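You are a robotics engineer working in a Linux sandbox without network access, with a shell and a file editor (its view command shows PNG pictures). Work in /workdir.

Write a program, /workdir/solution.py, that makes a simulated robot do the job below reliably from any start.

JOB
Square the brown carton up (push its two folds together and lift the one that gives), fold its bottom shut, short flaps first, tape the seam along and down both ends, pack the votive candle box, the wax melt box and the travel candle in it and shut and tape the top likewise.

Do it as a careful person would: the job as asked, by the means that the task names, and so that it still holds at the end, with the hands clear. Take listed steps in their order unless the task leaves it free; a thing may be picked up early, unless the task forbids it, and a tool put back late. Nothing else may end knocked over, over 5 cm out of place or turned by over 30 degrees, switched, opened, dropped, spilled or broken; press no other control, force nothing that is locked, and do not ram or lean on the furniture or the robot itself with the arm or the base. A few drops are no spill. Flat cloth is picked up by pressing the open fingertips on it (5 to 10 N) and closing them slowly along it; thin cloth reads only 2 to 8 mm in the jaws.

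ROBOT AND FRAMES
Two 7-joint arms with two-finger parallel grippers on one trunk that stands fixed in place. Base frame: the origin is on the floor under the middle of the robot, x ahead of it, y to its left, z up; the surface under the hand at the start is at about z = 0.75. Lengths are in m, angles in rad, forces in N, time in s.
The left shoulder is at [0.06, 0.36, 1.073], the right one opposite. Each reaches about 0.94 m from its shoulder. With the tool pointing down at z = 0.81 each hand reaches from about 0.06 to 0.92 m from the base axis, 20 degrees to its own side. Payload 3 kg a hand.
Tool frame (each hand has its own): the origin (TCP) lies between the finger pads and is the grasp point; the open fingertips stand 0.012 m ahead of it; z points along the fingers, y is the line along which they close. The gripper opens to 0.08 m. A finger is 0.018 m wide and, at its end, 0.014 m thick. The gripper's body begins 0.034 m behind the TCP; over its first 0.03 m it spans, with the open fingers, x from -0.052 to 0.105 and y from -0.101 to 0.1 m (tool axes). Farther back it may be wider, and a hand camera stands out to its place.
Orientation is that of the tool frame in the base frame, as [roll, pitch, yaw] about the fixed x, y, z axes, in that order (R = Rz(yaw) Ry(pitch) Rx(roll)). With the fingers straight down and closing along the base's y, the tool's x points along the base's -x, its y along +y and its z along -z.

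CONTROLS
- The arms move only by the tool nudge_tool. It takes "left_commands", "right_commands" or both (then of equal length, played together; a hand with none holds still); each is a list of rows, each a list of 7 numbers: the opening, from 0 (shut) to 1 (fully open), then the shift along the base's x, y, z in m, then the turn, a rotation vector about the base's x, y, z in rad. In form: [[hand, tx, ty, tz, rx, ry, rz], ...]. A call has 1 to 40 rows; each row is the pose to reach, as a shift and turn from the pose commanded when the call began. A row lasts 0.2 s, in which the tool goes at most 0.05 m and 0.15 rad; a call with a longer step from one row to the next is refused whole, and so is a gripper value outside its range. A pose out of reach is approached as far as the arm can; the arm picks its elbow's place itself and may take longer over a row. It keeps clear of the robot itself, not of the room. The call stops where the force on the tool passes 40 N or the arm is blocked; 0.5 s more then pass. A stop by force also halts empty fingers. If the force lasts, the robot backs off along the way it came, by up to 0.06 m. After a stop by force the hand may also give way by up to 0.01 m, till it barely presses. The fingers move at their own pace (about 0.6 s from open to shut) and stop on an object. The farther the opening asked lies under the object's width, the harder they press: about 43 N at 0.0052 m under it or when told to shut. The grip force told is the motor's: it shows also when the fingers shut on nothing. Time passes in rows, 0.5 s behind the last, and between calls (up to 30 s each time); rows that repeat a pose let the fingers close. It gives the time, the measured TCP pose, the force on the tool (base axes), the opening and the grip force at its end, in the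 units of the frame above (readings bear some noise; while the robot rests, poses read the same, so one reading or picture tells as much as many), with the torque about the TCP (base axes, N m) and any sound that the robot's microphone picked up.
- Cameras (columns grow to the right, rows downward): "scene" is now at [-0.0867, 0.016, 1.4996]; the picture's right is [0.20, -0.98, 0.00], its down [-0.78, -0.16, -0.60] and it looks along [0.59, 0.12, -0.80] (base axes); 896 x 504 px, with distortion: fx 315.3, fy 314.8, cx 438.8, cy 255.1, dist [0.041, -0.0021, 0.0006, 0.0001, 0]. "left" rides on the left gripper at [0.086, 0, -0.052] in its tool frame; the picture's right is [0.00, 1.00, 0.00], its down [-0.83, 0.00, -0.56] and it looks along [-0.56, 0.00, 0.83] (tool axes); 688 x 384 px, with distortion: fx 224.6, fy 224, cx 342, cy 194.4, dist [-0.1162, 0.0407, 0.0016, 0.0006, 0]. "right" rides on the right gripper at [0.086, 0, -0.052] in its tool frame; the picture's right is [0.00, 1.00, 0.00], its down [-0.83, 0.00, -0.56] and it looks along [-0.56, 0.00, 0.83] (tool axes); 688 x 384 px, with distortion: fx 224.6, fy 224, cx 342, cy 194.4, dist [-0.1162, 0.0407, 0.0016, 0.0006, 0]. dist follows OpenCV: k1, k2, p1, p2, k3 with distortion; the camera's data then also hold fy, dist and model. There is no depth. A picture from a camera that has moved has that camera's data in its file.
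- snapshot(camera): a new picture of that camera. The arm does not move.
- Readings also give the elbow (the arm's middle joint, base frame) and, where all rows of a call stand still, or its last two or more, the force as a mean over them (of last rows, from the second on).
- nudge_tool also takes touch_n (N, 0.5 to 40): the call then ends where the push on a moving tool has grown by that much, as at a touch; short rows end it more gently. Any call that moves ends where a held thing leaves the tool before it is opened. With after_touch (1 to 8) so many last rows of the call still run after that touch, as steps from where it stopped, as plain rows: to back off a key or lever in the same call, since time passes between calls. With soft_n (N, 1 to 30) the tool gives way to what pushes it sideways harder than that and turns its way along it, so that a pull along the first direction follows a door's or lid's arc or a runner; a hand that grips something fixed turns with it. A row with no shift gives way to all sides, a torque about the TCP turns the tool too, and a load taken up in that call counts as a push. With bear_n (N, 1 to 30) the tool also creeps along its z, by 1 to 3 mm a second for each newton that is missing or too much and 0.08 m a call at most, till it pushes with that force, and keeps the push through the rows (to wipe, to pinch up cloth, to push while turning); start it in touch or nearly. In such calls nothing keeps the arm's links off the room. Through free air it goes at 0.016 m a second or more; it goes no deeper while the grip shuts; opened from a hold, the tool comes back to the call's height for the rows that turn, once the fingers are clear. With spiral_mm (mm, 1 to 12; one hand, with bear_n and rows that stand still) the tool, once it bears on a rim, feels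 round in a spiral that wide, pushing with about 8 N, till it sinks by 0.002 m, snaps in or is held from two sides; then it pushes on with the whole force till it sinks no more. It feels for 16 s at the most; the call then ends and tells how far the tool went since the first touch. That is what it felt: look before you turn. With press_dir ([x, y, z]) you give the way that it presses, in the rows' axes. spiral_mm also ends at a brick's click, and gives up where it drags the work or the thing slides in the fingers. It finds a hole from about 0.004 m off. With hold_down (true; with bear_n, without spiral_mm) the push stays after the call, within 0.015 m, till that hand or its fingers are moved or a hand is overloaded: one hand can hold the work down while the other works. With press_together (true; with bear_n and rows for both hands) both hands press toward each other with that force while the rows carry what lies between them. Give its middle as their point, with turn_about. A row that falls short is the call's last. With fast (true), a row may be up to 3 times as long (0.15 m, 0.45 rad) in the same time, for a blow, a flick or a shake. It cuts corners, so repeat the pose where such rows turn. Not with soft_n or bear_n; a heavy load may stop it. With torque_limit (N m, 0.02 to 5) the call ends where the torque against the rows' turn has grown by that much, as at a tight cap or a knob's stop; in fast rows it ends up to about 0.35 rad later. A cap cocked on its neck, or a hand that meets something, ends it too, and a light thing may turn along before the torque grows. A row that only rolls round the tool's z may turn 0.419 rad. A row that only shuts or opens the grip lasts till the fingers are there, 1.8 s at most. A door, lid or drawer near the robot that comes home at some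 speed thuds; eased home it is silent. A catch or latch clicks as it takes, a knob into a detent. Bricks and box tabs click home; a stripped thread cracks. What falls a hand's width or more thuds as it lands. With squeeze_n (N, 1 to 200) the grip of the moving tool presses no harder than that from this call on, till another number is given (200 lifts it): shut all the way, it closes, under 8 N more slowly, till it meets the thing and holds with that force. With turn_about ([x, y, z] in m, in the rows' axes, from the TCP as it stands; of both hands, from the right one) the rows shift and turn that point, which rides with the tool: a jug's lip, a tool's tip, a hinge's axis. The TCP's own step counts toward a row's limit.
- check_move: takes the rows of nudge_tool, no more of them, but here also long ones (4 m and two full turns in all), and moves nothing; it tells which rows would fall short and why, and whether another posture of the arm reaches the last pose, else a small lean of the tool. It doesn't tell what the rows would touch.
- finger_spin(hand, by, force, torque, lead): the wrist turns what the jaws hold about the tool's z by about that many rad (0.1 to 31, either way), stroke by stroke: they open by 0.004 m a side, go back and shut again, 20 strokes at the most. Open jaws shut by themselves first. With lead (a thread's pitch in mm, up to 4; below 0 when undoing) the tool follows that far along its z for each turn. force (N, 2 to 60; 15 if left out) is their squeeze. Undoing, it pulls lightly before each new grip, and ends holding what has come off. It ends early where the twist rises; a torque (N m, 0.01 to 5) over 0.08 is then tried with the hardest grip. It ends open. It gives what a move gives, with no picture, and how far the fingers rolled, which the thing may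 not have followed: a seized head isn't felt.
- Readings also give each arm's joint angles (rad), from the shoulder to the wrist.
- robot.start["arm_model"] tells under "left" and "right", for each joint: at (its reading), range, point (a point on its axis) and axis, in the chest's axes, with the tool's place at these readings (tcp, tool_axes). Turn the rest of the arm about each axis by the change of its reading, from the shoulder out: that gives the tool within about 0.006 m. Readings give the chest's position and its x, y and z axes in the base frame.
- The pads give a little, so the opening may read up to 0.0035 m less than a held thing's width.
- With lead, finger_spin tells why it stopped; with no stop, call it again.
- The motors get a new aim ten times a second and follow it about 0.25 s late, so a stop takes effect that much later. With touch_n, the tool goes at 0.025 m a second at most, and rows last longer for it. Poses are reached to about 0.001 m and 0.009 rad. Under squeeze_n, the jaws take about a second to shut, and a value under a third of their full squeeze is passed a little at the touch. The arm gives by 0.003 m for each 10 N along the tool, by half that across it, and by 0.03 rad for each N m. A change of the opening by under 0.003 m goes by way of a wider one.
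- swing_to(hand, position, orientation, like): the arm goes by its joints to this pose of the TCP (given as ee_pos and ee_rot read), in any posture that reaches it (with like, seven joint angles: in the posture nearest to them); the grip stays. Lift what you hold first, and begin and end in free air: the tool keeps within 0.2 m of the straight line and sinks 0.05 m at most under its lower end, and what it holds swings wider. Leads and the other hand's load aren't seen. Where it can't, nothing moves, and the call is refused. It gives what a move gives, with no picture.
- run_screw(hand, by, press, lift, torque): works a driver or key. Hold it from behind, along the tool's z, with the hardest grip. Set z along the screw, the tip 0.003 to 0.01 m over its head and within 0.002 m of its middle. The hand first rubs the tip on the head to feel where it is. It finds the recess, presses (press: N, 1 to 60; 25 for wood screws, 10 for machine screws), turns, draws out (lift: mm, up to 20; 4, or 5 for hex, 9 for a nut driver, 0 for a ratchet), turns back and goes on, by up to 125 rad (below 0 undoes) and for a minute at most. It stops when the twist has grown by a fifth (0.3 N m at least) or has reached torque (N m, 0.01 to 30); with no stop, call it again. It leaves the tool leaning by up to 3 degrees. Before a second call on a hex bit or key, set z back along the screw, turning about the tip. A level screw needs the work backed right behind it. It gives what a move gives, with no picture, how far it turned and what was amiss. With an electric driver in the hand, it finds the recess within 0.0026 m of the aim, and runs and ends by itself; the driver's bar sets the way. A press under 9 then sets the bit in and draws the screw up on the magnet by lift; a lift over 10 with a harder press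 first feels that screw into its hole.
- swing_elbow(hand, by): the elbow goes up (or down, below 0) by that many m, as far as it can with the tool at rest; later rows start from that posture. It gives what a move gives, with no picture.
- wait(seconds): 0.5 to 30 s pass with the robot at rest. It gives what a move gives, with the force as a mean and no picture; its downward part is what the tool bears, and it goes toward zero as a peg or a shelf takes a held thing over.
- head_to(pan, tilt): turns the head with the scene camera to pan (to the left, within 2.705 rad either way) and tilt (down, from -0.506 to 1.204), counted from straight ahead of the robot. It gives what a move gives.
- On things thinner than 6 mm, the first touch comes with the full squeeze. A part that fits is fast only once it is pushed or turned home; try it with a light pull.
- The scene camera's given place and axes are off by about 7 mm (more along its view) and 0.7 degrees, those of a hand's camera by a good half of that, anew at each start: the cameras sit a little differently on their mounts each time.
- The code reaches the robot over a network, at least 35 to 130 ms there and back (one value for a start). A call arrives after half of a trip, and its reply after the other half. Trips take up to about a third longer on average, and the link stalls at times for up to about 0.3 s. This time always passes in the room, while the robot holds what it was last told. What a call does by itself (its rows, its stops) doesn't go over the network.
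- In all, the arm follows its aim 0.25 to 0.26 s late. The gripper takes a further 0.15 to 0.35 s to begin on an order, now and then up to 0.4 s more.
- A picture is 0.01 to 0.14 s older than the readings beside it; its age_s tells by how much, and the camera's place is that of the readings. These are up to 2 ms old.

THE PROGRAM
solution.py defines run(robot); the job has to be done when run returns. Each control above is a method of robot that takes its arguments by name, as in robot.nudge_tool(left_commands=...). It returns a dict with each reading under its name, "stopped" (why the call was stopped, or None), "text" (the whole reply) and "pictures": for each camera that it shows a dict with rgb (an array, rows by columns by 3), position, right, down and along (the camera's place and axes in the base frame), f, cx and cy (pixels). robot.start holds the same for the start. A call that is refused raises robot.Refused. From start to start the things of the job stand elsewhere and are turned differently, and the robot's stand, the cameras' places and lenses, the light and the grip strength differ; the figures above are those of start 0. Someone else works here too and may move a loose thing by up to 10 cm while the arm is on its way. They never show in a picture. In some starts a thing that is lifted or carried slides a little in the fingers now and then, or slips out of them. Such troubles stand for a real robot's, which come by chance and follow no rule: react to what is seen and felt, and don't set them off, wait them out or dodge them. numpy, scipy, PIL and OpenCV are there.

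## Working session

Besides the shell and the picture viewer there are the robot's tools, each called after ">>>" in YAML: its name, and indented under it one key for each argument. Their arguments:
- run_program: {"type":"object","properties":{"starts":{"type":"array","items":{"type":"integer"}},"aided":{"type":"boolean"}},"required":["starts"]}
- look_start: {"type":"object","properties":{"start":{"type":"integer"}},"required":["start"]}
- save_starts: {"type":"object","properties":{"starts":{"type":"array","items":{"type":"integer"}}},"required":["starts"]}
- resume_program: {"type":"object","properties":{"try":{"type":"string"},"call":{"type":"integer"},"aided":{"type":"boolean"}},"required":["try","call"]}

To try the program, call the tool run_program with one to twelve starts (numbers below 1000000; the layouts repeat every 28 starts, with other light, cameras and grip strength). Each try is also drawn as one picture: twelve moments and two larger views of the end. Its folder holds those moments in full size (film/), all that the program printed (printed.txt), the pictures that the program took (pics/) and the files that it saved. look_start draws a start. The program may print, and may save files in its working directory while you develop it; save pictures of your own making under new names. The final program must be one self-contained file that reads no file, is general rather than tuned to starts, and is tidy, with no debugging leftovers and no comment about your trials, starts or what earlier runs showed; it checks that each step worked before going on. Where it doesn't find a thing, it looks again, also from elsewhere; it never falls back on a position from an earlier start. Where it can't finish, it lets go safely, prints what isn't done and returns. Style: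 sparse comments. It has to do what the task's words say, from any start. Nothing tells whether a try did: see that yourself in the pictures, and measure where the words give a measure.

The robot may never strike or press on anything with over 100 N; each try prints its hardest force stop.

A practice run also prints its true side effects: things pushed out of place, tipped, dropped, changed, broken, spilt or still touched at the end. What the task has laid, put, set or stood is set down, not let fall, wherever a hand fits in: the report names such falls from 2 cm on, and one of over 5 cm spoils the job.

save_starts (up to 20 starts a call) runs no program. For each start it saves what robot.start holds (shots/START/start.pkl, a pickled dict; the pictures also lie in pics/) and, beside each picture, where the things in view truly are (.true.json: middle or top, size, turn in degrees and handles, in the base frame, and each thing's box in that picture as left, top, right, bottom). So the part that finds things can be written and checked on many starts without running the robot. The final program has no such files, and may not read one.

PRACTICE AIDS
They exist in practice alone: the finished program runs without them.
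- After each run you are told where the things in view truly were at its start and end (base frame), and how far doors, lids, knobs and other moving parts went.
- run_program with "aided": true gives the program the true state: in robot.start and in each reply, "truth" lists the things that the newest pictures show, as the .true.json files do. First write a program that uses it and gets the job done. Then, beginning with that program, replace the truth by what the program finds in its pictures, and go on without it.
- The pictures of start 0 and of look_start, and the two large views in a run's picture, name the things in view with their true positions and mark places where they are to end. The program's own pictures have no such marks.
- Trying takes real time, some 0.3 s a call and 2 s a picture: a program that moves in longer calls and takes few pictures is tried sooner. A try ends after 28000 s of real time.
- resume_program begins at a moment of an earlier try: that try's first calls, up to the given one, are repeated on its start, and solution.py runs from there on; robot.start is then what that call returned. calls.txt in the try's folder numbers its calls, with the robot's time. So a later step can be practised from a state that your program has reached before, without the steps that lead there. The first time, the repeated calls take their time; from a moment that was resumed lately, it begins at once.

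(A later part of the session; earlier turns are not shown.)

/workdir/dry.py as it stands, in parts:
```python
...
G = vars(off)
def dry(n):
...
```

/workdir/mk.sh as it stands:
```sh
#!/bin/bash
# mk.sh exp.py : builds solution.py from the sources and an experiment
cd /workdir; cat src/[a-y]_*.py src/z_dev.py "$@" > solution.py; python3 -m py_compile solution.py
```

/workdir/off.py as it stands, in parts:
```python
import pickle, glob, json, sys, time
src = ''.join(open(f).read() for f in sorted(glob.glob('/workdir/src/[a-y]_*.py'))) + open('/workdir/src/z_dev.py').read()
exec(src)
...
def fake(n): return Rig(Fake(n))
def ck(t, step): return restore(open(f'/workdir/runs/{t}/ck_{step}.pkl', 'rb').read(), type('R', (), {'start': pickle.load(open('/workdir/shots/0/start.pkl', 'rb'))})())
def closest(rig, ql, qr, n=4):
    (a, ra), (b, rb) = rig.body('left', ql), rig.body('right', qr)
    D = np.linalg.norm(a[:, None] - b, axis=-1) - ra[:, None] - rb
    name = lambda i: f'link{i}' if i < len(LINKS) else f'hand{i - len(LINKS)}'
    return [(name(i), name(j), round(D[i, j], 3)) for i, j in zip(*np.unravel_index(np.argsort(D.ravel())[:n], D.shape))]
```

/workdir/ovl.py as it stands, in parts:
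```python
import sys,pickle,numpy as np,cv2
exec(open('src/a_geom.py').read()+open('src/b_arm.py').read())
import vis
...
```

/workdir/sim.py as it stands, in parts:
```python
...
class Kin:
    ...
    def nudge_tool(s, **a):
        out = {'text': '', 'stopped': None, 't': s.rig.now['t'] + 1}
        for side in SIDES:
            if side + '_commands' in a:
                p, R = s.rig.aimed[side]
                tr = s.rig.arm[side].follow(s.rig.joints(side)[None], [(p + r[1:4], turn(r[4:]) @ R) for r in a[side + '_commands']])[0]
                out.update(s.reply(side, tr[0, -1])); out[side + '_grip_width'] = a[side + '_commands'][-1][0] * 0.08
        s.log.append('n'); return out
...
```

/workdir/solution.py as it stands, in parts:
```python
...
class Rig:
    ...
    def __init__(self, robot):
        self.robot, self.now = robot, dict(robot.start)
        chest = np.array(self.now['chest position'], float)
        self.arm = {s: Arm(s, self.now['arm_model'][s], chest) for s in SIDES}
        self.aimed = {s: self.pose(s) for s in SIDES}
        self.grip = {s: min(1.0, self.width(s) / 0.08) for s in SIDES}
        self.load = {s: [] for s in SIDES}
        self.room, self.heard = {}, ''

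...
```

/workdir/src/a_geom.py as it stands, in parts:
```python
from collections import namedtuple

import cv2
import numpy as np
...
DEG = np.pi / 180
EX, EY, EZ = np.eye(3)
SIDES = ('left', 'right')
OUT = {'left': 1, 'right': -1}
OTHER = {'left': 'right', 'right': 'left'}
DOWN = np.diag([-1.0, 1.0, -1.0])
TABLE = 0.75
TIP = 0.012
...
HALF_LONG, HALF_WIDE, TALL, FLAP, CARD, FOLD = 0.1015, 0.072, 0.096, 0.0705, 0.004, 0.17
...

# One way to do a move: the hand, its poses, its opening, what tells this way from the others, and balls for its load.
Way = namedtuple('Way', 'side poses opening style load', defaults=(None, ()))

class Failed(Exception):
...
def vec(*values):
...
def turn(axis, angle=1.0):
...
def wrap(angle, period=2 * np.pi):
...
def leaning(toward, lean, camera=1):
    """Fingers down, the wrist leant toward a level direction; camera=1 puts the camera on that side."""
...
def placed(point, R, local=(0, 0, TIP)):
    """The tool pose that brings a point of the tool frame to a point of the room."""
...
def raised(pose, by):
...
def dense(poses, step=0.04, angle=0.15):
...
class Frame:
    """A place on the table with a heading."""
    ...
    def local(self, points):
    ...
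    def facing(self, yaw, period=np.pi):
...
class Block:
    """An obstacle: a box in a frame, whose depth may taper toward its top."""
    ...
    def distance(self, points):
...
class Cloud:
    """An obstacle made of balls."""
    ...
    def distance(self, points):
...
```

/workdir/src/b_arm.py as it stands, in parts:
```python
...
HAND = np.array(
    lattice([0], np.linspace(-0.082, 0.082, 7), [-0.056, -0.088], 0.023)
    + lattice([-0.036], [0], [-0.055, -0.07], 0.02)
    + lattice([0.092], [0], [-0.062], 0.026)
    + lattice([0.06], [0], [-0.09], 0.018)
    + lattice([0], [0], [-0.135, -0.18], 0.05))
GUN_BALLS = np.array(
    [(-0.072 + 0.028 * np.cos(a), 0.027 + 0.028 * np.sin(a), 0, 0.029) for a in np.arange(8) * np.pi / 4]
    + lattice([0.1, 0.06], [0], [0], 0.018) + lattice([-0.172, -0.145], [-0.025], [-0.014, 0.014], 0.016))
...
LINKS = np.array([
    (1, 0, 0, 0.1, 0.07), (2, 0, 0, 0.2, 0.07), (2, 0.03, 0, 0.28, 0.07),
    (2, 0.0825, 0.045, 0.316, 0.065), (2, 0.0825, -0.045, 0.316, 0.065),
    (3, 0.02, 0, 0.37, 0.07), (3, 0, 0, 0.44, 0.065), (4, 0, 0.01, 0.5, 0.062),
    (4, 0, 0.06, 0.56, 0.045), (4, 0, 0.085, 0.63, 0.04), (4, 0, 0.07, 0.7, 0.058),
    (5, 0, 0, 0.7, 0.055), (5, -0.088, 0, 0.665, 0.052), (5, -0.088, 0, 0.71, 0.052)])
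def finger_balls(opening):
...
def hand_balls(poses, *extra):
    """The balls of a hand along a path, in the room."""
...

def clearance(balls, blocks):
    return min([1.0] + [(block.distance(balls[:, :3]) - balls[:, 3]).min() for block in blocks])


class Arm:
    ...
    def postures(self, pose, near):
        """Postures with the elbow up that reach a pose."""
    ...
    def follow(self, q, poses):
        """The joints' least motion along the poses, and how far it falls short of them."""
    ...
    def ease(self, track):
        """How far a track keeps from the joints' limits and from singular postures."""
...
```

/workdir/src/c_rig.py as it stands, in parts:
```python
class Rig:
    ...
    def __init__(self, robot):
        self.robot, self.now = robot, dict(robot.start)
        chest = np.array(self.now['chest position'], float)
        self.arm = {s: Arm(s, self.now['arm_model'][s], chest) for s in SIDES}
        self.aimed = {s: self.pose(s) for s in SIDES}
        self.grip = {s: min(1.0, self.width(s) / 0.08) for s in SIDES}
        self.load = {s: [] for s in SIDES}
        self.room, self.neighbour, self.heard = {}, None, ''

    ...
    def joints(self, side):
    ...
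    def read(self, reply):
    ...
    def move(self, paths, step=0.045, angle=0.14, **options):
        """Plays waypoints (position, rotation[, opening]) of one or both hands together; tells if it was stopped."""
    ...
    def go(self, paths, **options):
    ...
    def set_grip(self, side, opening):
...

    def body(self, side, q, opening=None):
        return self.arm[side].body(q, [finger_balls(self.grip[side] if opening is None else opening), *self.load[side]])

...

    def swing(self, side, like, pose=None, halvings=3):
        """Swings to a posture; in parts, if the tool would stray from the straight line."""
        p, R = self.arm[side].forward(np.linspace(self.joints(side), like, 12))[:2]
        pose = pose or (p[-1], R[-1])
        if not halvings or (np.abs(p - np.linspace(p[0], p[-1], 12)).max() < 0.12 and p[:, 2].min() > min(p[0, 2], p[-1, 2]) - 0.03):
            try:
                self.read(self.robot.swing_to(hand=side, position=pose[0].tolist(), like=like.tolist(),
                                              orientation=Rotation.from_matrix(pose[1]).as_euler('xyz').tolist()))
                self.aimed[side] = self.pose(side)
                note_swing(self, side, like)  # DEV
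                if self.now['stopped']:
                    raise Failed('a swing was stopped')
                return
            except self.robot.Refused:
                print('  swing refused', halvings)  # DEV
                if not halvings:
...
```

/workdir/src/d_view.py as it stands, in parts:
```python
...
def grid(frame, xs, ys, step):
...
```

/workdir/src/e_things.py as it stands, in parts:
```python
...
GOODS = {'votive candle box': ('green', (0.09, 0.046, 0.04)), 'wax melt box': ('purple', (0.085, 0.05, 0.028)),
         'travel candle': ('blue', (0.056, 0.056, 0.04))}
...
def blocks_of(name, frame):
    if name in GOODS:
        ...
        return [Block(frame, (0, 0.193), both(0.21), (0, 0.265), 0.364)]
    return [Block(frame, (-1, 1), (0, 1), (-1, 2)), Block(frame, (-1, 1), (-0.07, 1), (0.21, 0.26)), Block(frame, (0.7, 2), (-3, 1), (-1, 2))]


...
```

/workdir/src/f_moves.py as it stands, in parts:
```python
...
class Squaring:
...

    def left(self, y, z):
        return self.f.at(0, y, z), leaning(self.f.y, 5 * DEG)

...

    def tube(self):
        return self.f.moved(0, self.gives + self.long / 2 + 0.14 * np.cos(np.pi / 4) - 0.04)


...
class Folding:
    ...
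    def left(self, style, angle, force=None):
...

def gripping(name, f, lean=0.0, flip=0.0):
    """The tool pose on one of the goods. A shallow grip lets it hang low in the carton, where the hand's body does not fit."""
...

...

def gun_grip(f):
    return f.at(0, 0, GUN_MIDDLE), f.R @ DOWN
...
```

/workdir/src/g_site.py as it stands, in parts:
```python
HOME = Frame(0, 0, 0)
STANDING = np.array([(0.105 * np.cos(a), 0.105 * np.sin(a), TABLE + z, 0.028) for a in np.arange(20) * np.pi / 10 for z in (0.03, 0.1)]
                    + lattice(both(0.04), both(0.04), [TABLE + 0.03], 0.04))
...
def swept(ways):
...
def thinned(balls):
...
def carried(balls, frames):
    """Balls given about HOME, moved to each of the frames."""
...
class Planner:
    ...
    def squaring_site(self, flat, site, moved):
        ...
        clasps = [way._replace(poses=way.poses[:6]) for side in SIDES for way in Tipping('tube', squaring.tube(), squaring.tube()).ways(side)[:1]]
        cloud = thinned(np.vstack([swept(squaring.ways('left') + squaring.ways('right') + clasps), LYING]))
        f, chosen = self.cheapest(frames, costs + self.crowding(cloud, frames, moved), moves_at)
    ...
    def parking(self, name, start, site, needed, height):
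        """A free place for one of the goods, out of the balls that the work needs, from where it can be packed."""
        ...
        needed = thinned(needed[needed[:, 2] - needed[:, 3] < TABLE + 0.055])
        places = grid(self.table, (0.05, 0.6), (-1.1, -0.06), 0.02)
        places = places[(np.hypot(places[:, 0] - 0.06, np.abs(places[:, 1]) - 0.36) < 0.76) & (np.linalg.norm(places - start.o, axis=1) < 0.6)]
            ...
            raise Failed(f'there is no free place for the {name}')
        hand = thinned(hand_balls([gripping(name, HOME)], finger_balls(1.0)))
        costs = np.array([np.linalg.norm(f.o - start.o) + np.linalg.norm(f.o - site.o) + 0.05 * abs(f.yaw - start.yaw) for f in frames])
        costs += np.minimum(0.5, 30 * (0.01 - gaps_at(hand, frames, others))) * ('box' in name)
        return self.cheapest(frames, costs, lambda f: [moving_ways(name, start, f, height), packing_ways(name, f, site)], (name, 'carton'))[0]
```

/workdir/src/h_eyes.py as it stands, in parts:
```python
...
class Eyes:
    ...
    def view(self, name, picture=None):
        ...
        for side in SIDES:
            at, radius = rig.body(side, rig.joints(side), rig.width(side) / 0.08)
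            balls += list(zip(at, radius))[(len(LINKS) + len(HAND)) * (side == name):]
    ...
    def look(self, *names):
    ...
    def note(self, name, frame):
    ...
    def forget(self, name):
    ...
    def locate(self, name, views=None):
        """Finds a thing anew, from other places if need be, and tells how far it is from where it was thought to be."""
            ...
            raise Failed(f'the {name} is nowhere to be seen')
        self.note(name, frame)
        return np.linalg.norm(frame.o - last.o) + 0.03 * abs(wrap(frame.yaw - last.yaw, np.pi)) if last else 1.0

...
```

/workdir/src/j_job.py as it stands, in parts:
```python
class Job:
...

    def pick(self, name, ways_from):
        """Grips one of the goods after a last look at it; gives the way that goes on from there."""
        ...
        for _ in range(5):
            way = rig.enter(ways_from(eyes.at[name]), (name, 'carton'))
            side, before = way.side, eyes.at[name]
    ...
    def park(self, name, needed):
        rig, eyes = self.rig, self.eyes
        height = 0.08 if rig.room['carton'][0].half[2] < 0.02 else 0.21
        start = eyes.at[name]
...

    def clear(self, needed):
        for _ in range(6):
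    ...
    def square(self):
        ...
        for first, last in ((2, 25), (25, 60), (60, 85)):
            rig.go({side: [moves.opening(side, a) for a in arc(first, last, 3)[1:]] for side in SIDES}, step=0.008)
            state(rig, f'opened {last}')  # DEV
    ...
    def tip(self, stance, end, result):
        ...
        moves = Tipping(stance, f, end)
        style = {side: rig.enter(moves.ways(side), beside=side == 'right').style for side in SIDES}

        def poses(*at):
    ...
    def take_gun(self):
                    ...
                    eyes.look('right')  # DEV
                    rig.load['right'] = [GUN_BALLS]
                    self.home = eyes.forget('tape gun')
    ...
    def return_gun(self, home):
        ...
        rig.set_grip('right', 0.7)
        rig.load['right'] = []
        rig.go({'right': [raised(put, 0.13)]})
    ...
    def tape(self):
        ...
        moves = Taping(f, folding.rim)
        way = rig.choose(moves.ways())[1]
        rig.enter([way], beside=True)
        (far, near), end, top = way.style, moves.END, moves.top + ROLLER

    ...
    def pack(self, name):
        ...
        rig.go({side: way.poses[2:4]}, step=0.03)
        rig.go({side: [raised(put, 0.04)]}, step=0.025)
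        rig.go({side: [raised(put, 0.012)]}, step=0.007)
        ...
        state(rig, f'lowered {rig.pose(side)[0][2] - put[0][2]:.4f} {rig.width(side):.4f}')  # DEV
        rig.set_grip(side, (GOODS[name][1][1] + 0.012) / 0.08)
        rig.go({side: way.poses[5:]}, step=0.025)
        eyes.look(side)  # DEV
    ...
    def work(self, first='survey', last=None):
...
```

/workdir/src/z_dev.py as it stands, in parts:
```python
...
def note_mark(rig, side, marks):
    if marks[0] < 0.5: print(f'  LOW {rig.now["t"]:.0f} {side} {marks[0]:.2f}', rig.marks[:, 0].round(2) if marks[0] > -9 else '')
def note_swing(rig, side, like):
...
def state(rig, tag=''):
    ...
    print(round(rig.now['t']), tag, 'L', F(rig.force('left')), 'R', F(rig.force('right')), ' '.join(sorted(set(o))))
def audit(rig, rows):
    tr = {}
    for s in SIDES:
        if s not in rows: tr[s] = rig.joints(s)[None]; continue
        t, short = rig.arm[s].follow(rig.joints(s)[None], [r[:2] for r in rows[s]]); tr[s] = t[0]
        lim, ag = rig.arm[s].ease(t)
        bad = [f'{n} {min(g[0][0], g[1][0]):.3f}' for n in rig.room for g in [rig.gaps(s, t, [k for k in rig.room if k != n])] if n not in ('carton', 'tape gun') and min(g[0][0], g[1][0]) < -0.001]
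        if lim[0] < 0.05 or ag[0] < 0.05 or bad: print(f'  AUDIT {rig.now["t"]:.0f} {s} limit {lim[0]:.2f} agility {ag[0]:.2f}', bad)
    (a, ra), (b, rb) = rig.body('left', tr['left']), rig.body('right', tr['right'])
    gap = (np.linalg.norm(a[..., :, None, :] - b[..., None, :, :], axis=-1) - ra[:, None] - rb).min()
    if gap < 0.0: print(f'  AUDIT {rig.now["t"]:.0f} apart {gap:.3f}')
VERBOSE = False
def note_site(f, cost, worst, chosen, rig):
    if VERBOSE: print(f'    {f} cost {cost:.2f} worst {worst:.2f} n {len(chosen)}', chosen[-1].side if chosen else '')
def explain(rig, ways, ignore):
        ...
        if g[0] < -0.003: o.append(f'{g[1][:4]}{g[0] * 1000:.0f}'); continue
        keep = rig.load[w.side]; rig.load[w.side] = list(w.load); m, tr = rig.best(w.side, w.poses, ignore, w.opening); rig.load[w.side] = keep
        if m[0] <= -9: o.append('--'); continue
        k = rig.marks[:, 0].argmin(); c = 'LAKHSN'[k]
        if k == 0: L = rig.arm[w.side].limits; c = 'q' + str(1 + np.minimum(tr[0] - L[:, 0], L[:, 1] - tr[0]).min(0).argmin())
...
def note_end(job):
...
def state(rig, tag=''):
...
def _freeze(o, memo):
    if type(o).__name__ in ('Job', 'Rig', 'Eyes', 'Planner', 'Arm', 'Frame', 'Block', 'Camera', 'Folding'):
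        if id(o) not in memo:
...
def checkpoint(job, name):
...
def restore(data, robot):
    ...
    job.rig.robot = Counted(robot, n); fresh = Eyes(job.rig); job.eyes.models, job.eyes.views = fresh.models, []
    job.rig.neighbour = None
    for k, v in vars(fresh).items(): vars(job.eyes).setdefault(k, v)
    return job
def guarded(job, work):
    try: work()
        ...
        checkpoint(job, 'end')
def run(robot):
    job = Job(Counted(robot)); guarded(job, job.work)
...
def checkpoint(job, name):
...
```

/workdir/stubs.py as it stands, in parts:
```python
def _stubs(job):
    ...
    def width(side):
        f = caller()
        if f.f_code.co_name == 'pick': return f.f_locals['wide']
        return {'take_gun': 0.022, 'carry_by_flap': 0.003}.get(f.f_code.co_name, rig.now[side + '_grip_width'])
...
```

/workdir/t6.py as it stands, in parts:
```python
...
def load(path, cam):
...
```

```bash
cd /workdir && python3 - <<'E'
s=open('src/a_geom.py').read()
s=s.replace("""# One way to do a move: the hand, its poses, its opening, what tells this way from the others, and balls for its load.
Way = namedtuple('Way', 'side poses opening style load', defaults=(None, ()))""","""# One way to do a move: the hand, its poses and opening, what tells it from other ways, balls for its load, and balls to shun.
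Way = namedtuple('Way', 'side poses opening style load shun', defaults=(None, (), None))""")
open('src/a_geom.py','w').write(s)
s=open('src/c_rig.py').read()
s=s.replace("self.load = {s: [] for s in SIDES}","self.load, self.planned = dict.fromkeys(SIDES, ()), dict.fromkeys(SIDES)")
s=s.replace("self.room, self.neighbour, self.heard = {}, None, ''","self.room, self.heard = {}, ''")
a=s.index("    def body(self"); b=s.index("    def swing(self")
s=s[:a]+'''    def standing(self, side):
        return Way(side, [self.aimed[side]], self.grip[side], None, self.load[side])

    def body(self, way, q):
        return self.arm[way.side].body(q, [finger_balls(way.opening), *way.load])

    def gaps(self, way, tracks, ignore=()):
        """The least clearance of the links and of the hand, for each track."""
        at, radius = self.body(way, tracks)
        gap, links, hand = np.full(at.shape[:-1], 1.0), len(LINKS), len(LINKS) + len(HAND)
        gap[..., :hand] = at[..., :hand, 2] - TABLE
        for name, blocks in self.room.items():
            for block in blocks * (name not in ignore):
                gap = np.minimum(gap, block.distance(at))
        gap = (gap - radius).min(1)
        return np.array([gap[:, :links].min(1), gap[:, links:].min(1)])

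    def apart(self, way, tracks):
        """How near the arm comes to the other one, as that stands, on each track."""
        other = OTHER[way.side]
        at, radius = self.body(way, tracks)
        return (Cloud(*self.body(self.standing(other), self.joints(other))).distance(at) - radius).min((-2, -1))

    def rate(self, way, q, ignore=(), slack=(0, 0)):
        """Rates start postures for a way: 1 is ample, under 0 impossible."""
        tracks, short = self.arm[way.side].follow(q, dense(way.poses))
        limit, agility = self.arm[way.side].ease(tracks)
        links, hand = self.gaps(way, tracks, ignore)
        spacing = np.ones(len(q))
        if way.shun:
            spacing = (way.shun.distance(self.body(way, tracks[:, ::2])[0][..., :len(LINKS), :]) - LINKS[:, 4]).min((1, 2)) + 0.01
        marks = np.array([(limit - 0.06) / 0.25, (agility - 0.05) / 0.15, (links + slack[0]) / 0.04, np.maximum(spacing / 0.04, 0.3 + 2 * spacing),
                          0.3 + (hand + slack[1]) / 0.015, 2 - short / 0.001, 1.5 - 0.45 * np.abs(tracks[..., 2]).max(1)])
        self.marks = marks  # DEV
        return np.minimum(marks, 1).min(0) + 0.03 * np.minimum(marks[:3], 3).sum(0) * (marks.min(0) > 0), tracks

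    def best(self, way, ignore=()):
        q = self.arm[way.side].postures(way.poses[0], self.joints(way.side))
        if not len(q):
            return np.array([-9.0]), None
        marks, tracks = self.rate(way, q, ignore)
        order = np.argsort(-marks + 0.02 * np.abs(q - self.joints(way.side)).sum(1))
        self.marks = self.marks[:, order]  # DEV
        return marks[order], tracks[order]

    def choose(self, ways, ignore=('carton',), enough=0.8):
        """The first of the ways that is ample, else the best, with its mark."""
        best = -9.0, ways[0]
        blocks = [block for name, blocks in self.room.items() if name not in ignore for block in blocks]
        for way in ways:
            hopes = 0.4 + clearance(hand_balls(way.poses, finger_balls(way.opening), *way.load), blocks) / 0.015
            if hopes > max(best[0], -0.5):
                mark = self.best(way, ignore)[0][0]
                best = (mark, way) if mark > best[0] + 0.05 else best
            if best[0] > enough:
                break
        return best

    def enter(self, ways, ignore=('carton',), beside=False):
        """Chooses among the ways and brings the hand to its beginning. The other hand makes room, unless this one is to work beside it."""
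        if beside:
            ways = [way._replace(shun=self.planned[OTHER[way.side]]) for way in ways]
        way = self.choose(ways, ignore)[1]
        side, (marks, tracks) = way.side, self.best(way, ignore)
        note_mark(self, side, marks)  # DEV
        if marks[0] < 0:
            raise Failed(f'the {side} hand cannot reach its place')
        tracks = tracks[marks > max(0, marks[0] - 0.25)][:8]

        def arrives():
            return self.glide(way, ignore, marks[0], beside) or self.swing_over(way, tracks)

        if not ((beside or self.apart(way, tracks[0]) > 0.025) and arrives()):
            if beside or not (self.make_room(OTHER[side], Cloud(*self.body(way, tracks[0, ::3]))) and arrives()):
                raise Failed(f'there is no clear way for the {side} arm')
        self.planned[side] = Cloud(*self.body(way, self.arm[side].follow(self.joints(side)[None], dense(way.poses, 0.06, 0.3))[0]))
        return way

    def make_room(self, side, cloud):
        self.planned[OTHER[side]] = cloud
        return self.enter([self.standing(side)._replace(poses=[(vec(x, OUT[side] * y, z), leaning(OUT[side] * EY, 10 * DEG))])
                           for y, z in ((0.38, 1.12), (0.48, 1.12), (0.28, 1.18), (0.6, 1.15), (0.15, 1.2)) for x in (0.42, 0.32, 0.52)], (), True)

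    def leeway(self, way, *postures):
        """By how much links and hand may come nearer to the room than usual, as they do at the ends of a way."""
        return np.maximum(0, 0.012 - self.gaps(way, np.array(postures)[None])[:, 0])

    def glide(self, way, ignore, wanted, beside):
        """Goes to the beginning of a way in straight lines, if that ends in a good posture."""
        side, here, goal, now = way.side, self.aimed[way.side], way.poses[0][:2], self.joints(way.side)
        top = max(here[0][2], goal[0][2])
        for route in [[goal]] + [[raised(here, z - here[0][2]), raised(goal, z - goal[0][2]), goal] for z in top + vec(0, 0.08, 0.16)]:
            transit = way._replace(poses=[here] + route, load=self.load[side], shun=None)
            track = self.arm[side].follow(now[None], dense(transit.poses))[0]
            slack, spacing = self.leeway(transit, now, track[0, -1]), self.apart(transit, track[0, :, None])
            if (self.rate(transit, now[None], slack=slack)[0][0] > 0 and (self.gaps(transit, track)[:, 0] + slack).min() > 0.008
                    and spacing.min() > min(0.02, spacing[0] - 0.003, max(0.0, spacing[-1] - 0.003))):
                mark, onward = self.rate(way, track[:, -1], ignore)
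                if mark[0] > max(0, min(0.85, wanted - 0.15)) and (beside or self.apart(way, onward[0]) > 0.02):
                    self.go({side: [(*pose, way.opening) for pose in route]})
                    return True
        return False

    def swing_over(self, way, tracks):
        """Goes to the beginning of a way by the joints, straight or through one posture between, from and to free air."""
        side, here, goal, now = way.side, self.aimed[way.side], way.poses[0][:2], self.joints(way.side)
        transit, rng = way._replace(load=self.load[side], shun=None), np.random.default_rng(0)
        slack, (low, high) = self.leeway(transit, now, tracks[0, 0]), self.arm[side].limits.T

        def lifted(q, pose):
            for by in (0, 0.1, 0.2):
                mark, track = self.rate(transit._replace(poses=[pose, raised(pose, by)]), q[None], slack=slack)
                if not by or (mark[0] > 0 and self.apart(transit, track[0]) > -0.003):
                    yield by, track[0, -1]

        for detours, count in ((0, 8), (60, 3)):
            for first in tracks[:count, 0]:
                for (up, a), (down, b) in sorted(product(lifted(now, here), lifted(first, goal)), key=lambda pair: pair[0][0] + pair[1][0]):
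                    vias = (a + b) / 2 + rng.normal(0, 1, (detours + 1, 7)) * np.linspace(0, 0.7, detours + 1)[:, None]
                    vias = np.clip(vias, low + 0.1, high - 0.1)
                    swings = np.concatenate([np.linspace(a, vias, 14), np.linspace(vias, b, 14)]).transpose(1, 0, 2)
                    clear = np.flatnonzero(np.min([*self.gaps(transit, swings), self.apart(transit, swings)], 0) > 0.015)
                    if len(clear):
                        if up or way.opening != self.grip[side]:
                            self.go({side: [(*raised(here, up), way.opening)]})
                        if clear[0]:
                            self.swing(side, vias[clear[0]])
                        self.swing(side, b, raised(goal, down))
                        self.go({side: [goal]})
                        return True
        return False

'''+s[b:]
open('src/c_rig.py','w').write(s)
s=open('src/a_geom.py').read()
s=s.replace("from collections import namedtuple\n","from collections import namedtuple\nfrom itertools import product\n")
open('src/a_geom.py','w').write(s)

s=open('src/h_eyes.py').read()
s=s.replace("rig.body(side, rig.joints(side), rig.width(side) / 0.08)","rig.body(rig.standing(side)._replace(opening=rig.width(side) / 0.08), rig.joints(side))")
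open('src/h_eyes.py','w').write(s)

s=open('src/f_moves.py').read()
a=s.index("def gripping("); b=s.index("def gun_grip")
s=s[:a]+'''class Carrying:
    """Poses for one of the goods. A shallow grip lets it hang low in the carton, where the hand's body does not fit."""

    PACKED = {'votive candle box': (0.04, 0.009), 'wax melt box': (0.04, 0.049), 'travel candle': (-0.042, 0.009)}  # along, and what is under it
    DEEPEST = 0.053

    def __init__(self, name, table):
        self.name, self.table = name, table
        self.long, self.wide, self.tall = GOODS[name][1]

    def grip(self, f, flip=0.0, lean=0.0, roll=0.0):
        depth = min(0.017 + 0.009 * abs(np.sin(lean * DEG)), self.tall - 0.008)
        return placed(f.at(0, 0, self.tall - depth), f.R @ turn(EZ, flip) @ turn(EY, lean * DEG) @ turn(EX, roll * DEG) @ DOWN)

    def visit(self, f, style, height):
        """From a height down to the grip; near the window the hand comes in under the sill."""
        take, away = self.grip(f, *style), -self.table.y * np.clip(0.205 + self.table.local(f.o)[1], 0, 0.12)
        return [(take[0] + away + EZ * height, take[1]), (take[0] + away + EZ * 0.05, take[1]), raised(take, 0.04), take]

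    def styles(self, f, leans):
        flips = sorted(np.arange(8) * np.pi / 4 if self.long == self.wide else (0, np.pi), key=lambda flip: abs(wrap(f.yaw + flip)))
        rolls = (0, 7, -7) if self.long != self.wide and self.table.local(f.o)[1] > -0.16 else (0,)
        return [(side, opening, (flip, lean, roll)) for lean in leans for roll in rolls for opening in (1.0, (self.wide + 0.011) / 0.08)
                for side in SIDES[::1 if f.o[1] > 0 else -1] for flip in flips]

    def setting(self, f, style, height):
        return self.visit(f, style[:2], height)

    def packing(self, carton):
        """The hand's body goes across the carton, between the short flaps, with its camera toward the middle."""
        x, floor = self.PACKED[self.name]
        low = self.grip(Frame(*carton.at(x)[:2], carton.yaw + np.pi * (x < 0)))
        return [raised(low, 0.2), raised(low, max(floor, TABLE + self.DEEPEST + TIP - low[0][2]))]

    def ways(self, start, height, leans, onward):
        return [Way(side, self.visit(start, style, 0.1) + self.visit(start, style, height)[2::-1] + onward(style), opening, style)
                for side, opening, style in self.styles(start, leans)]

    def moving_ways(self, start, end, height):
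        return self.ways(start, height, (0, -15, 20, 32, 44), lambda style: self.setting(end, style, height))

    def packing_ways(self, start, carton):
        return self.ways(start, 0.2, (0,), lambda style: self.packing(carton))


'''+s[b:]
open('src/f_moves.py','w').write(s)

s=open('src/g_site.py').read()
s=s.replace("hand = thinned(hand_balls([gripping(name, HOME)], finger_balls(1.0)))","goods = Carrying(name, self.table)\n        hand = thinned(hand_balls([goods.grip(HOME)], finger_balls(1.0)))")
s=s.replace("[moving_ways(name, start, f, height), packing_ways(name, f, site)]","[goods.packing_ways(f, site), goods.moving_ways(start, f, height)]")
s=s.replace("places = grid(self.table, (0.05, 0.6), (-1.1, -0.06), 0.02)","places = grid(self.table, (0.05, 0.6), (-1.1, -0.135), 0.02)")
open('src/g_site.py','w').write(s)

s=open('src/e_things.py').read()
s=s.replace("Block(frame, (-1, 1), (0, 1), (-1, 2)), Block(frame, (-1, 1), (-0.07, 1), (0.21, 0.26))","Block(frame, (-1, 1), (-0.005, 1), (-1, 2)), Block(frame, (-1, 1), (-0.082, 1), (0.205, 0.27))")
open('src/e_things.py','w').write(s)

s=open('src/j_job.py').read()
a=s.index("    def pick(self"); b=s.index("    def clear(self")
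s=s[:a]+'''    def pick(self, goods, height, ways_from):
        """Grips one of the goods after a last look at it, and lifts it to a height."""
        rig, eyes, name = self.rig, self.eyes, goods.name
        for _ in range(5):
            before = eyes.at[name]
            way = rig.enter(ways_from(before), (name, 'carton'))
            side = way.side
            if eyes.locate(name, eyes.look(side, 'scene')) > 0.012:
                continue
            f = eyes.at[name].facing(before.yaw)
            path = goods.visit(f, way.style, 0.1)
            rig.go({side: path[:3]}, step=0.025)
            if not rig.move({side: path[3:]}, step=0.01, touch_n=4):
                rig.set_grip(side, 0)
                rig.go({side: [raised(path[3], 0.02)]}, step=0.01)
                state(rig, f'picked {name} {rig.width(side):.4f} {way.side} {np.round(way.style, 1)}')  # DEV
                if abs(rig.width(side) - goods.wide) < 0.005:
                    eyes.forget(name)
                    rig.go({side: goods.visit(f, way.style, height)[2::-1]}, step=0.03)
                    return way
                rig.go({side: path[3:]}, step=0.01)
                rig.set_grip(side, way.opening)
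            rig.go({side: path[2::-1]}, step=0.025)
            eyes.locate(name, eyes.look(side, 'scene'))
        raise Failed(f'the {name} could not be gripped')

    def park(self, name, needed):
        rig, eyes, goods = self.rig, self.eyes, Carrying(name, self.eyes.table)
        height = 0.08 if rig.room['carton'][0].half[2] < 0.02 else 0.21
        start = eyes.at[name]
        end = self.planner.parking(name, start, self.site, needed, height)
        print('park', name, start, end)  # DEV
        way = self.pick(goods, height, lambda f: goods.moving_ways(f.facing(f.yaw), end, height))
        side, path = way.side, goods.setting(end, way.style, height)
        rig.go({side: path[:3] + [raised(path[3], 0.01)]}, step=0.03)
        rig.move({side: [raised(path[3], -0.001)]}, step=0.004)
        rig.set_grip(side, way.opening)
        rig.go({side: goods.setting(end, way.style, 0.1)[2::-1]}, step=0.025)
        eyes.note(name, end)
        eyes.locate(name, eyes.look(side, 'scene'))

'''.replace("f.facing(f.yaw)","f")+s[b:]
a=s.index("        rig, eyes = self.rig, self.eyes\n        eyes.locate(name, eyes.look())"); b=s.index("        rig.go({side: [raised(put, 0.04)]}, step=0.025)")
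s=s[:a]+'''        rig, eyes, goods = self.rig, self.eyes, Carrying(name, self.eyes.table)
        eyes.locate(name, eyes.look())
        if rig.choose(goods.packing_ways(eyes.at[name], eyes.carton), (name, 'carton'))[0] < 0.2:
            self.park(name, carried(STANDING, [eyes.carton]))
        side = self.pick(goods, 0.2, lambda f: goods.packing_ways(f, eyes.carton)).side
        over, put = goods.packing(eyes.carton)
        rig.go({side: [over]}, step=0.03)
'''+s[b:]
s=s.replace("rig.set_grip(side, (GOODS[name][1][1] + 0.012) / 0.08)\n        rig.go({side: way.poses[5:]}, step=0.025)","rig.set_grip(side, (goods.wide + 0.012) / 0.08)\n        rig.go({side: [over]}, step=0.025)")
s=s.replace("rig.load['right'] = [GUN_BALLS]","rig.load['right'] = (GUN_BALLS,)").replace("rig.load['right'] = []","rig.load['right'] = ()")
s=s.replace("""        way = rig.choose(moves.ways())[1]
        rig.enter([way], beside=True)
""","""        way = rig.enter(moves.ways(), beside=True)
""")
open('src/j_job.py','w').write(s)

s=open('src/h_eyes.py').read()
s=s.replace("        self.note(name, frame)\n        return np.linalg","        self.note(name, frame if not last or name == 'tape gun' else frame.facing(last.yaw, np.pi if 'box' in name else 1e-6))\n        return np.linalg")
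s=s.replace("0.03 * abs(wrap(frame.yaw - last.yaw, np.pi)) if last","0.04 * abs(wrap(self.at[name].yaw - last.yaw)) if last")
open('src/h_eyes.py','w').write(s)
s=open('src/j_job.py').read()
s=s.replace("""            before = eyes.at[name]
            way = rig.enter(ways_from(before), (name, 'carton'))""","""            way = rig.enter(ways_from(eyes.at[name]), (name, 'carton'))""").replace("f = eyes.at[name].facing(before.yaw)","f = eyes.at[name]")
open('src/j_job.py','w').write(s)

s=open('src/z_dev.py').read()
a=s.index("def audit"); b=s.index("VERBOSE = False")
s=s[:a]+'''def audit(rig, rows):
    tr = {}; W = {s: rig.standing(s) for s in SIDES}
    for s in SIDES:
        if s not in rows: tr[s] = rig.joints(s)[None]; continue
        W[s] = W[s]._replace(opening=rows[s][-1][2])
        t, short = rig.arm[s].follow(rig.joints(s)[None], [r[:2] for r in rows[s]]); tr[s] = t[0]
        lim, ag = rig.arm[s].ease(t); who = __import__('sys')._getframe(2); names = [who.f_locals.get('name'), who.f_back.f_locals.get('name'), who.f_back.f_back.f_locals.get('name')]
        bad = [f'{n} {g:.3f}' for n in rig.room if n not in ['carton', 'tape gun'] + names for g in [rig.gaps(W[s], t, [k for k in rig.room if k != n]).min()] if g < -0.002]
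        if lim[0] < 0.05 or ag[0] < 0.05 or bad: print(f'  AUDIT {rig.now["t"]:.0f} {s} limit {lim[0]:.2f} agility {ag[0]:.2f}', bad)
    (a, ra), (b, rb) = (rig.body(W[s], tr[s]) for s in SIDES)
    D = np.linalg.norm(a[..., :, None, :] - b[..., None, :, :], axis=-1) - ra[:, None] - rb
    if D.min() < -0.001: print(f'  AUDIT {rig.now["t"]:.0f} apart {D.min():.3f}', np.unravel_index(D.argmin(), D.shape)[1:])
'''+s[b:]
s=s.replace("keep = rig.load[w.side]; rig.load[w.side] = list(w.load); m, tr = rig.best(w.side, w.poses, ignore, w.opening); rig.load[w.side] = keep","m, tr = rig.best(w, ignore)").replace("'LAKHSN'","'LAKPHSN'")
s=s.replace("job.rig.neighbour = None","vars(job.rig).setdefault('planned', dict.fromkeys(SIDES))").replace("'Camera', 'Folding'","'Camera', 'Folding', 'Cloud'")
a=s.index("def guarded"); b=s.index("def run(robot)")
s=s[:a]+'''_print = print; LOG = []
def guarded(job, work):
    global print
    log = open('log.txt', 'w')
    def print(*a):
        LOG.append(' '.join(map(str, a))); _print(*a, file=log, flush=True)
    try: work(); print('DONE')
    except Failed as trouble:
        print('Not done:', trouble); note_end(job)
    checkpoint(job, 'end')
    _print(*[l[:150] for l in LOG[:-4] if l.startswith(('  TEXT', '  STOP', '  AUDIT', '  RETRY')) and 'snap' not in l][-6:], *[l[:150] for l in LOG[-4:-1]], sep='\\n')
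'''+s[b:]
open('src/z_dev.py','w').write(s)
E
sed -i "s/rig.body('left', ql), rig.body('right', qr)/rig.body(rig.standing('left'), ql), rig.body(rig.standing('right'), qr)/" off.py
sed -i "s/return f.f_locals\['wide'\]/return f.f_locals['goods'].wide/" stubs.py
cat > dryall.sh <<'E'
#!/bin/bash
cd /workdir; printf '%s\n' "$@" | OMP_NUM_THREADS=1 xargs -P2 -I{} sh -c 'python3 dry.py {} > v/dry_{}.txt 2>&1'
for n in "$@"; do grep -v "plan site\|lay flat" v/dry_$n.txt | cut -c1-170 | tr -s ' '; done
E
chmod +x dryall.sh; ./dryall.sh 7 25 0 1 4 8 5 9 12 24
```

```text
layout 7
 ok, swings 22
 58s
layout 25
 ok, swings 20
 57s
layout 0
 square LOW 18 right 0.42 [2.34 2. 2.81 0.21 0.62 1.99 0.94]
 square AUDIT 24 apart -0.024 (10, 26)
 square AUDIT 25 apart -0.007 (10, 27)
 square AUDIT 26 apart -0.007 (10, 12)
 square AUDIT 27 apart -0.003 (9, 12)
 wax LOW 180 left 0.29 [ 0.15 2.26 2.26 25. 3.2 1.93 0.64]
 ok, swings 33
 79s
layout 1
 votive LOW 157 left 0.47 [ 3.06 2.36 0.3 25. 0.99 1.99 1.27]
 ok, swings 19
 70s
layout 4
 lay park votive candle box (0.6129, 0.3860, 156.9) (0.6879, 0.3965, 156.9)
 lay park wax melt box (0.5034, 0.3692, 57.1) (0.5081, 0.4180, 57.1)
 lay LOW 29 right 0.44 [3.08 1.96 4.12 0.2 3.83 2. 1.42]
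 lay AUDIT 32 apart -0.004 (7, 12)
 lay AUDIT 33 apart -0.023 (7, 12)
 lay AUDIT 34 apart -0.012 (8, 12)
 square LOW 45 right 0.46 [2.94 1.46 3.07 0.24 0.67 1.99 1.23]
 ok, swings 23
 68s
layout 8
 ok, swings 20
 56s
layout 5
 votive park votive candle box (0.4418, 0.5138, 68.5) (0.4581, 0.3409, 68.5)
 FAILED wax there is no clear way for the right arm <lambda>:1844 pack:1812 pick:1501 enter:428
 103s
layout 9
 wax LOW 171 left 0.25 [ 0.3 2.4 0.17 25. 0.9 1.94 0.65]
 ok, swings 21
 106s
layout 12
 square LOW 13 right 0.46 [2.24 1.74 3.05 0.25 0.92 2. 1.46]
 square AUDIT 19 apart -0.004 (10, 26)
 wax park wax melt box (0.4559, 0.5235, 68.8) (0.4680, 0.3400, 68.8)
 ok, swings 23
 153s
layout 24
 wax park wax melt box (0.4920, 0.5147, 85.6) (0.4969, 0.3243, 85.6)
 travel park travel candle (0.6195, 0.5334, 2.9) (0.5568, 0.3037, 2.9)
 ok, swings 32
 90s
```

```bash
cd /workdir && python3 - <<'E'
s=open('src/c_rig.py').read()
s=s.replace('''    def make_room(self''','''    def enter_both(self, left, right):
        way = self.choose(right)[1]
        balls = hand_balls(way.poses)
        return self.enter([way._replace(shun=Cloud(balls[:, :3], balls[:, 3])) for way in left]), self.enter([way], beside=True)

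    def make_room(self''')
open('src/c_rig.py','w').write(s)
s=open('src/j_job.py').read()
s=s.replace("""        for way in ways:
            rig.enter([way], beside=way is ways[1])
""","""        rig.enter_both(ways[:1], ways[1:])
""")
s=s.replace("""        for side in SIDES:
            rig.enter(moves.ways(side), beside=side == 'right')
""","""        rig.enter_both(*map(moves.ways, SIDES))
""")
s=s.replace("{side: rig.enter(moves.ways(side), beside=side == 'right').style for side in SIDES}","{way.side: way.style for way in rig.enter_both(*map(moves.ways, SIDES))}")
s=s.replace("""        for side in SIDES:
            rig.enter((folding.spread_ways if outward else folding.raise_ways)(side), beside=side == 'right')
""","""        rig.enter_both(*map(folding.spread_ways if outward else folding.raise_ways, SIDES))
""")
open('src/j_job.py','w').write(s)
E
sed -i "s/        pickle.dump((0, G.*/        pickle.dump((0, G['_freeze'](job, {})), open(f'runs\/dry\/ck_{n}.pkl', 'wb')); return job/" dry.py
python3 - <<'E'
s=open('/workdir/dry.py').read()
s=s.replace("pickle.dump((0, G['_freeze'](job, {})), open(f'runs/dry/ck_{n}.pkl', 'wb'))","[vars(o).pop(k) for o in (rig, eyes) for k, v in list(vars(o).items()) if callable(v)]; pickle.dump((0, G['_freeze'](job, {})), open(f'/workdir/v/ck_{n}.pkl', 'wb'))")
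open('/workdir/dry.py','w').write(s)
s=open('/workdir/off.py').read()
s=s.replace("open(f'/workdir/runs/{t}/ck_{step}.pkl', 'rb')","open(f'/workdir/runs/{t}/ck_{step}.pkl' if t != 'dry' else f'/workdir/v/ck_{step}.pkl', 'rb')")
open('/workdir/off.py','w').write(s)
E
./dryall.sh 5 0; cat > t6.py <<'E'
from sim import *
job=ck('dry',5); rig=job.rig; rig.robot=Kin(rig); e=job.eyes
print(rig.aimed['left'][0],rig.joints('left'),rig.aimed['right'][0],rig.joints('right'),e.at,e.carton)
g=Carrying('wax melt box',e.table); W=g.packing_ways(e.at[g.name],e.carton); print(explain(rig,W,(g.name,'carton')))
m,w=rig.choose(W,(g.name,'carton')); mk,tr=rig.best(w,(g.name,'carton')); print(m,w.side,w.style,mk[:5],tr[:5,0],rig.apart(w,tr[:5,:1]),rig.gaps(w,tr[:5,:1]))
E
OMP_NUM_THREADS=1 python3 t6.py
```

```text
layout 5
 square LOW 23 left 0.38 [0.96 0.8 3.54 0.23 2.88 1.85 1.36]
 votive park votive candle box (0.4418, 0.5138, 68.5) (0.4581, 0.3409, 68.5)
 FAILED wax there is no clear way for the right arm <lambda>:1846 pack:1814 pick:1506 enter:428
 62s
layout 0
 square LOW 17 left 0.40 [1.62 2.99 3. 0.17 0.54 1.99 0.64]
 square LOW 18 right 0.42 [2.34 2. 2.81 0.21 0.62 1.99 0.94]
 square AUDIT 24 apart -0.024 (10, 26)
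 square AUDIT 25 apart -0.007 (10, 27)
 square AUDIT 26 apart -0.007 (10, 12)
 square AUDIT 27 apart -0.003 (9, 12)
 wax LOW 180 left 0.29 [ 0.15 2.26 2.26 25. 3.2 1.93 0.64]
 ok, swings 33
 63s
[0.42 0.38 1.12] [ 0.5738 -0.7513 -0.5935  2.5224 -0.229   1.2652 -1.3912] [ 0.4579 -0.0664  1.08  ] [ 0.8903 -0.2195 -0.2852  2.3099  0.1064  0.9527 -1.0722] {'wax melt box': (0.3353, 0.3503, 91.8), 'travel candle': (0.5549, 0.4306, -0.1), 'tape gun': (0.4253, -0.1840, 11.2)} (0.4800, 0.0850, 3.0)
-0.0q4 -0.0q4 -0.9q7 1.2A -0.0q4 -0.0q4 -0.9q7 1.2A
1.1929819715028789 right (0, 0, 0) [1.193  1.1933 1.1925 1.1934 1.193 ] [[ 1.2878  0.9158 -0.1317  1.1847  0.1206  1.0485 -0.4548]
 [ 1.2611  0.9133 -0.091   1.1853  0.0833  1.0465 -0.4381]
 [ 1.3155  0.9194 -0.1742  1.1839  0.1595  1.0513 -0.4723]
 [ 1.1501  0.9126  0.0778  1.1855 -0.071   1.046  -0.3684]
 [ 1.1178  0.9154  0.1271  1.1848 -0.1161  1.0482 -0.3481]] [-0.0034 -0.0034 -0.0034 -0.0034 -0.0034] [[0.1307 0.13   0.1315 0.1273 0.1265]
 [0.0365 0.0365 0.0365 0.0365 0.0365]]
```

```bash
cd /workdir && python3 - <<'E'
s=open('src/c_rig.py').read()
a=s.index("        spacing = np.ones(len(q))"); b=s.index("    def best(self")
s=s[:a]+'''        marks = np.array([(limit - 0.06) / 0.25, (agility - 0.05) / 0.15, (links + slack[0]) / 0.04,
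                          0.3 + (hand + slack[1]) / 0.015, 2 - short / 0.001, 1.5 - 0.45 * np.abs(tracks[..., 2]).max(1)])
        mark = np.minimum(marks, 1).min(0) + 0.03 * np.minimum(marks[:3], 3).sum(0) * (marks.min(0) > 0)
        spacing = np.ones(len(q))  # DEV
        if way.shun:
            spacing = (way.shun.distance(self.body(way, tracks[:, ::-2])[0][..., :len(LINKS), :]) - LINKS[:, 4]).min((1, 2))
            mark *= np.clip(0.45 + spacing / 0.05, 0.15, 1)
        self.marks = np.vstack([marks, spacing * 100])  # DEV
        return mark, tracks

'''+s[b:]
s=s.replace("np.argsort(-marks + 0.02 *","np.argsort(-marks + 0.02 * abs(marks.max()) *")
s=s.replace("tracks[marks > max(0, marks[0] - 0.25)][:8]","tracks[marks >= 0.75 * marks[0]][:8]").replace("mark[0] > max(0, min(0.85, wanted - 0.15))","mark[0] > 0.85 * min(1, wanted)")
s=s.replace("""        balls = hand_balls(way.poses)
        return self.enter([way._replace(shun=Cloud(balls[:, :3], balls[:, 3])) for way in left]), self.enter([way], beside=True)""","""        return self.enter([other._replace(shun=other.shun or hand_cloud(way.poses)) for other in left]), self.enter([way], beside=True)""")
a=s.index("    def make_room"); b=s.index("    def leeway")
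s=s[:a]+'''    def make_room(self, side, cloud):
        self.planned[OTHER[side]], self.room['move'] = cloud, [cloud]
        way = self.choose([self.standing(side)._replace(poses=[(vec(x, OUT[side] * y, z), leaning(OUT[side] * EY, 10 * DEG))])
                           for y, z in ((0.38, 1.12), (0.5, 1.15), (0.28, 1.2), (0.42, 1.3), (0.62, 1.2)) for x in (0.42, 0.3, 0.55, 0.15)], ())[1]
        del self.room['move']
        return self.enter([way], (), beside=True)

'''+s[b:]
open('src/c_rig.py','w').write(s)
s=open('src/b_arm.py').read()
s=s.replace("def clearance(","""def hand_cloud(poses):
    balls = hand_balls(poses)
    return Cloud(balls[:, :3], balls[:, 3])


def clearance(""")
open('src/b_arm.py','w').write(s)
s=open('src/f_moves.py').read()
a=s.index("    def left(self, y, z):"); b=s.index("    def tube(self)")
s=s[:a]+'''    def left(self, y, z, lean=5 * DEG):
        return self.f.at(0, y, z), leaning(self.f.y, lean)

    def right(self, y, z):
        return placed(self.f.at(0, y, z), turn(self.f.x, 5 * DEG) @ self.f.R @ DOWN, (0, -0.04, TIP))

    def beside(self, side, gap):
        return self.left(FOLD + 0.012 + gap, 0.0145) if side == 'left' else self.right(-FOLD - 0.002 - gap, 0.0095)

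    def opening(self, side, angle, lean=5):
        a, push = angle * DEG, np.interp(angle, [15, 25, 45], [1, 0.7, 0.3]) * self.pushed[side]
        stays = self.gives + self.long + 0.14 * np.cos(min(a, np.pi / 4)) - 0.04 * min(angle, 45) / 45
        if side == 'left':
            lean = np.interp(angle, [45, 65], [5, lean]) * DEG
            out, up = turn(EZ, lean)[:2, :2] @ (0.046, 0.034) + (0, 0.016)  # the corner of the hand's body, which meets the rising wall
            off = max(0.009 + 0.004 * np.sin(a), out - up / np.tan(a) + 0.004 / np.sin(a))
            return self.left(stays + off - push, 0.0137 + 0.009 * np.sin(lean) + 0.002 * min(1, angle / 20), lean)
        under = np.interp(angle, [2, 60, 78], [0.004, 0.006, 0.011])
        return self.right(stays - self.long - 0.14 * np.cos(a) - 0.004 * np.sin(a) + push, 0.008 + 0.14 * np.sin(a) - under)

    def ways(self, side):
        def path(angles, lean):
            poses = [self.beside(side, 0.008)] + [self.opening(side, a, lean) for a in angles]
            return [raised(poses[0], 0.1)] + poses + [raised(poses[-1], 0.1)]
        if side == 'right':
            return [Way(side, path((2, 25, 45, 65, 85, 110, 135), 0), 1.0)]
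        return [Way(side, path((2, 25, 45, 65, 85), lean), 0.7, lean, (), hand_cloud([self.opening('right', 85)])) for lean in (5, 15)]

'''+s[b:]
open('src/f_moves.py','w').write(s)
s=open('src/j_job.py').read()
s=s.replace("        rig.enter_both(*map(moves.ways, SIDES))\n","        lean = rig.enter_both(*map(moves.ways, SIDES))[0].style\n").replace("moves.opening(side, a) for a","moves.opening(side, a, lean) for a")
open('src/j_job.py','w').write(s)
s=open('src/g_site.py').read()
s=s.replace("swept(squaring.ways('left') + ","swept(squaring.ways('left')[:1] + ")
open('src/g_site.py','w').write(s)
s=open('src/z_dev.py').read()
s=s.replace("rig.marks[:, 0].argmin()","rig.marks[:6, 0].argmin()").replace("'LAKPHSN'","'LAKHSN'").replace("rig.marks[:, 0].round(2)","rig.marks[:, 0].round(1)").replace("if marks[0] < 0.5","if marks[0] < 0.4")
open('src/z_dev.py','w').write(s)
E
./dryall.sh 5 0 4 12 10 27 3 13 22 17 18 2
```

```text
Still running in the background as job /tmp/bash_jobs.1000/d065c0c822ca (pid 6280).
```

```bash
cd /workdir && ./mk.sh
```

```text
(no output)
```

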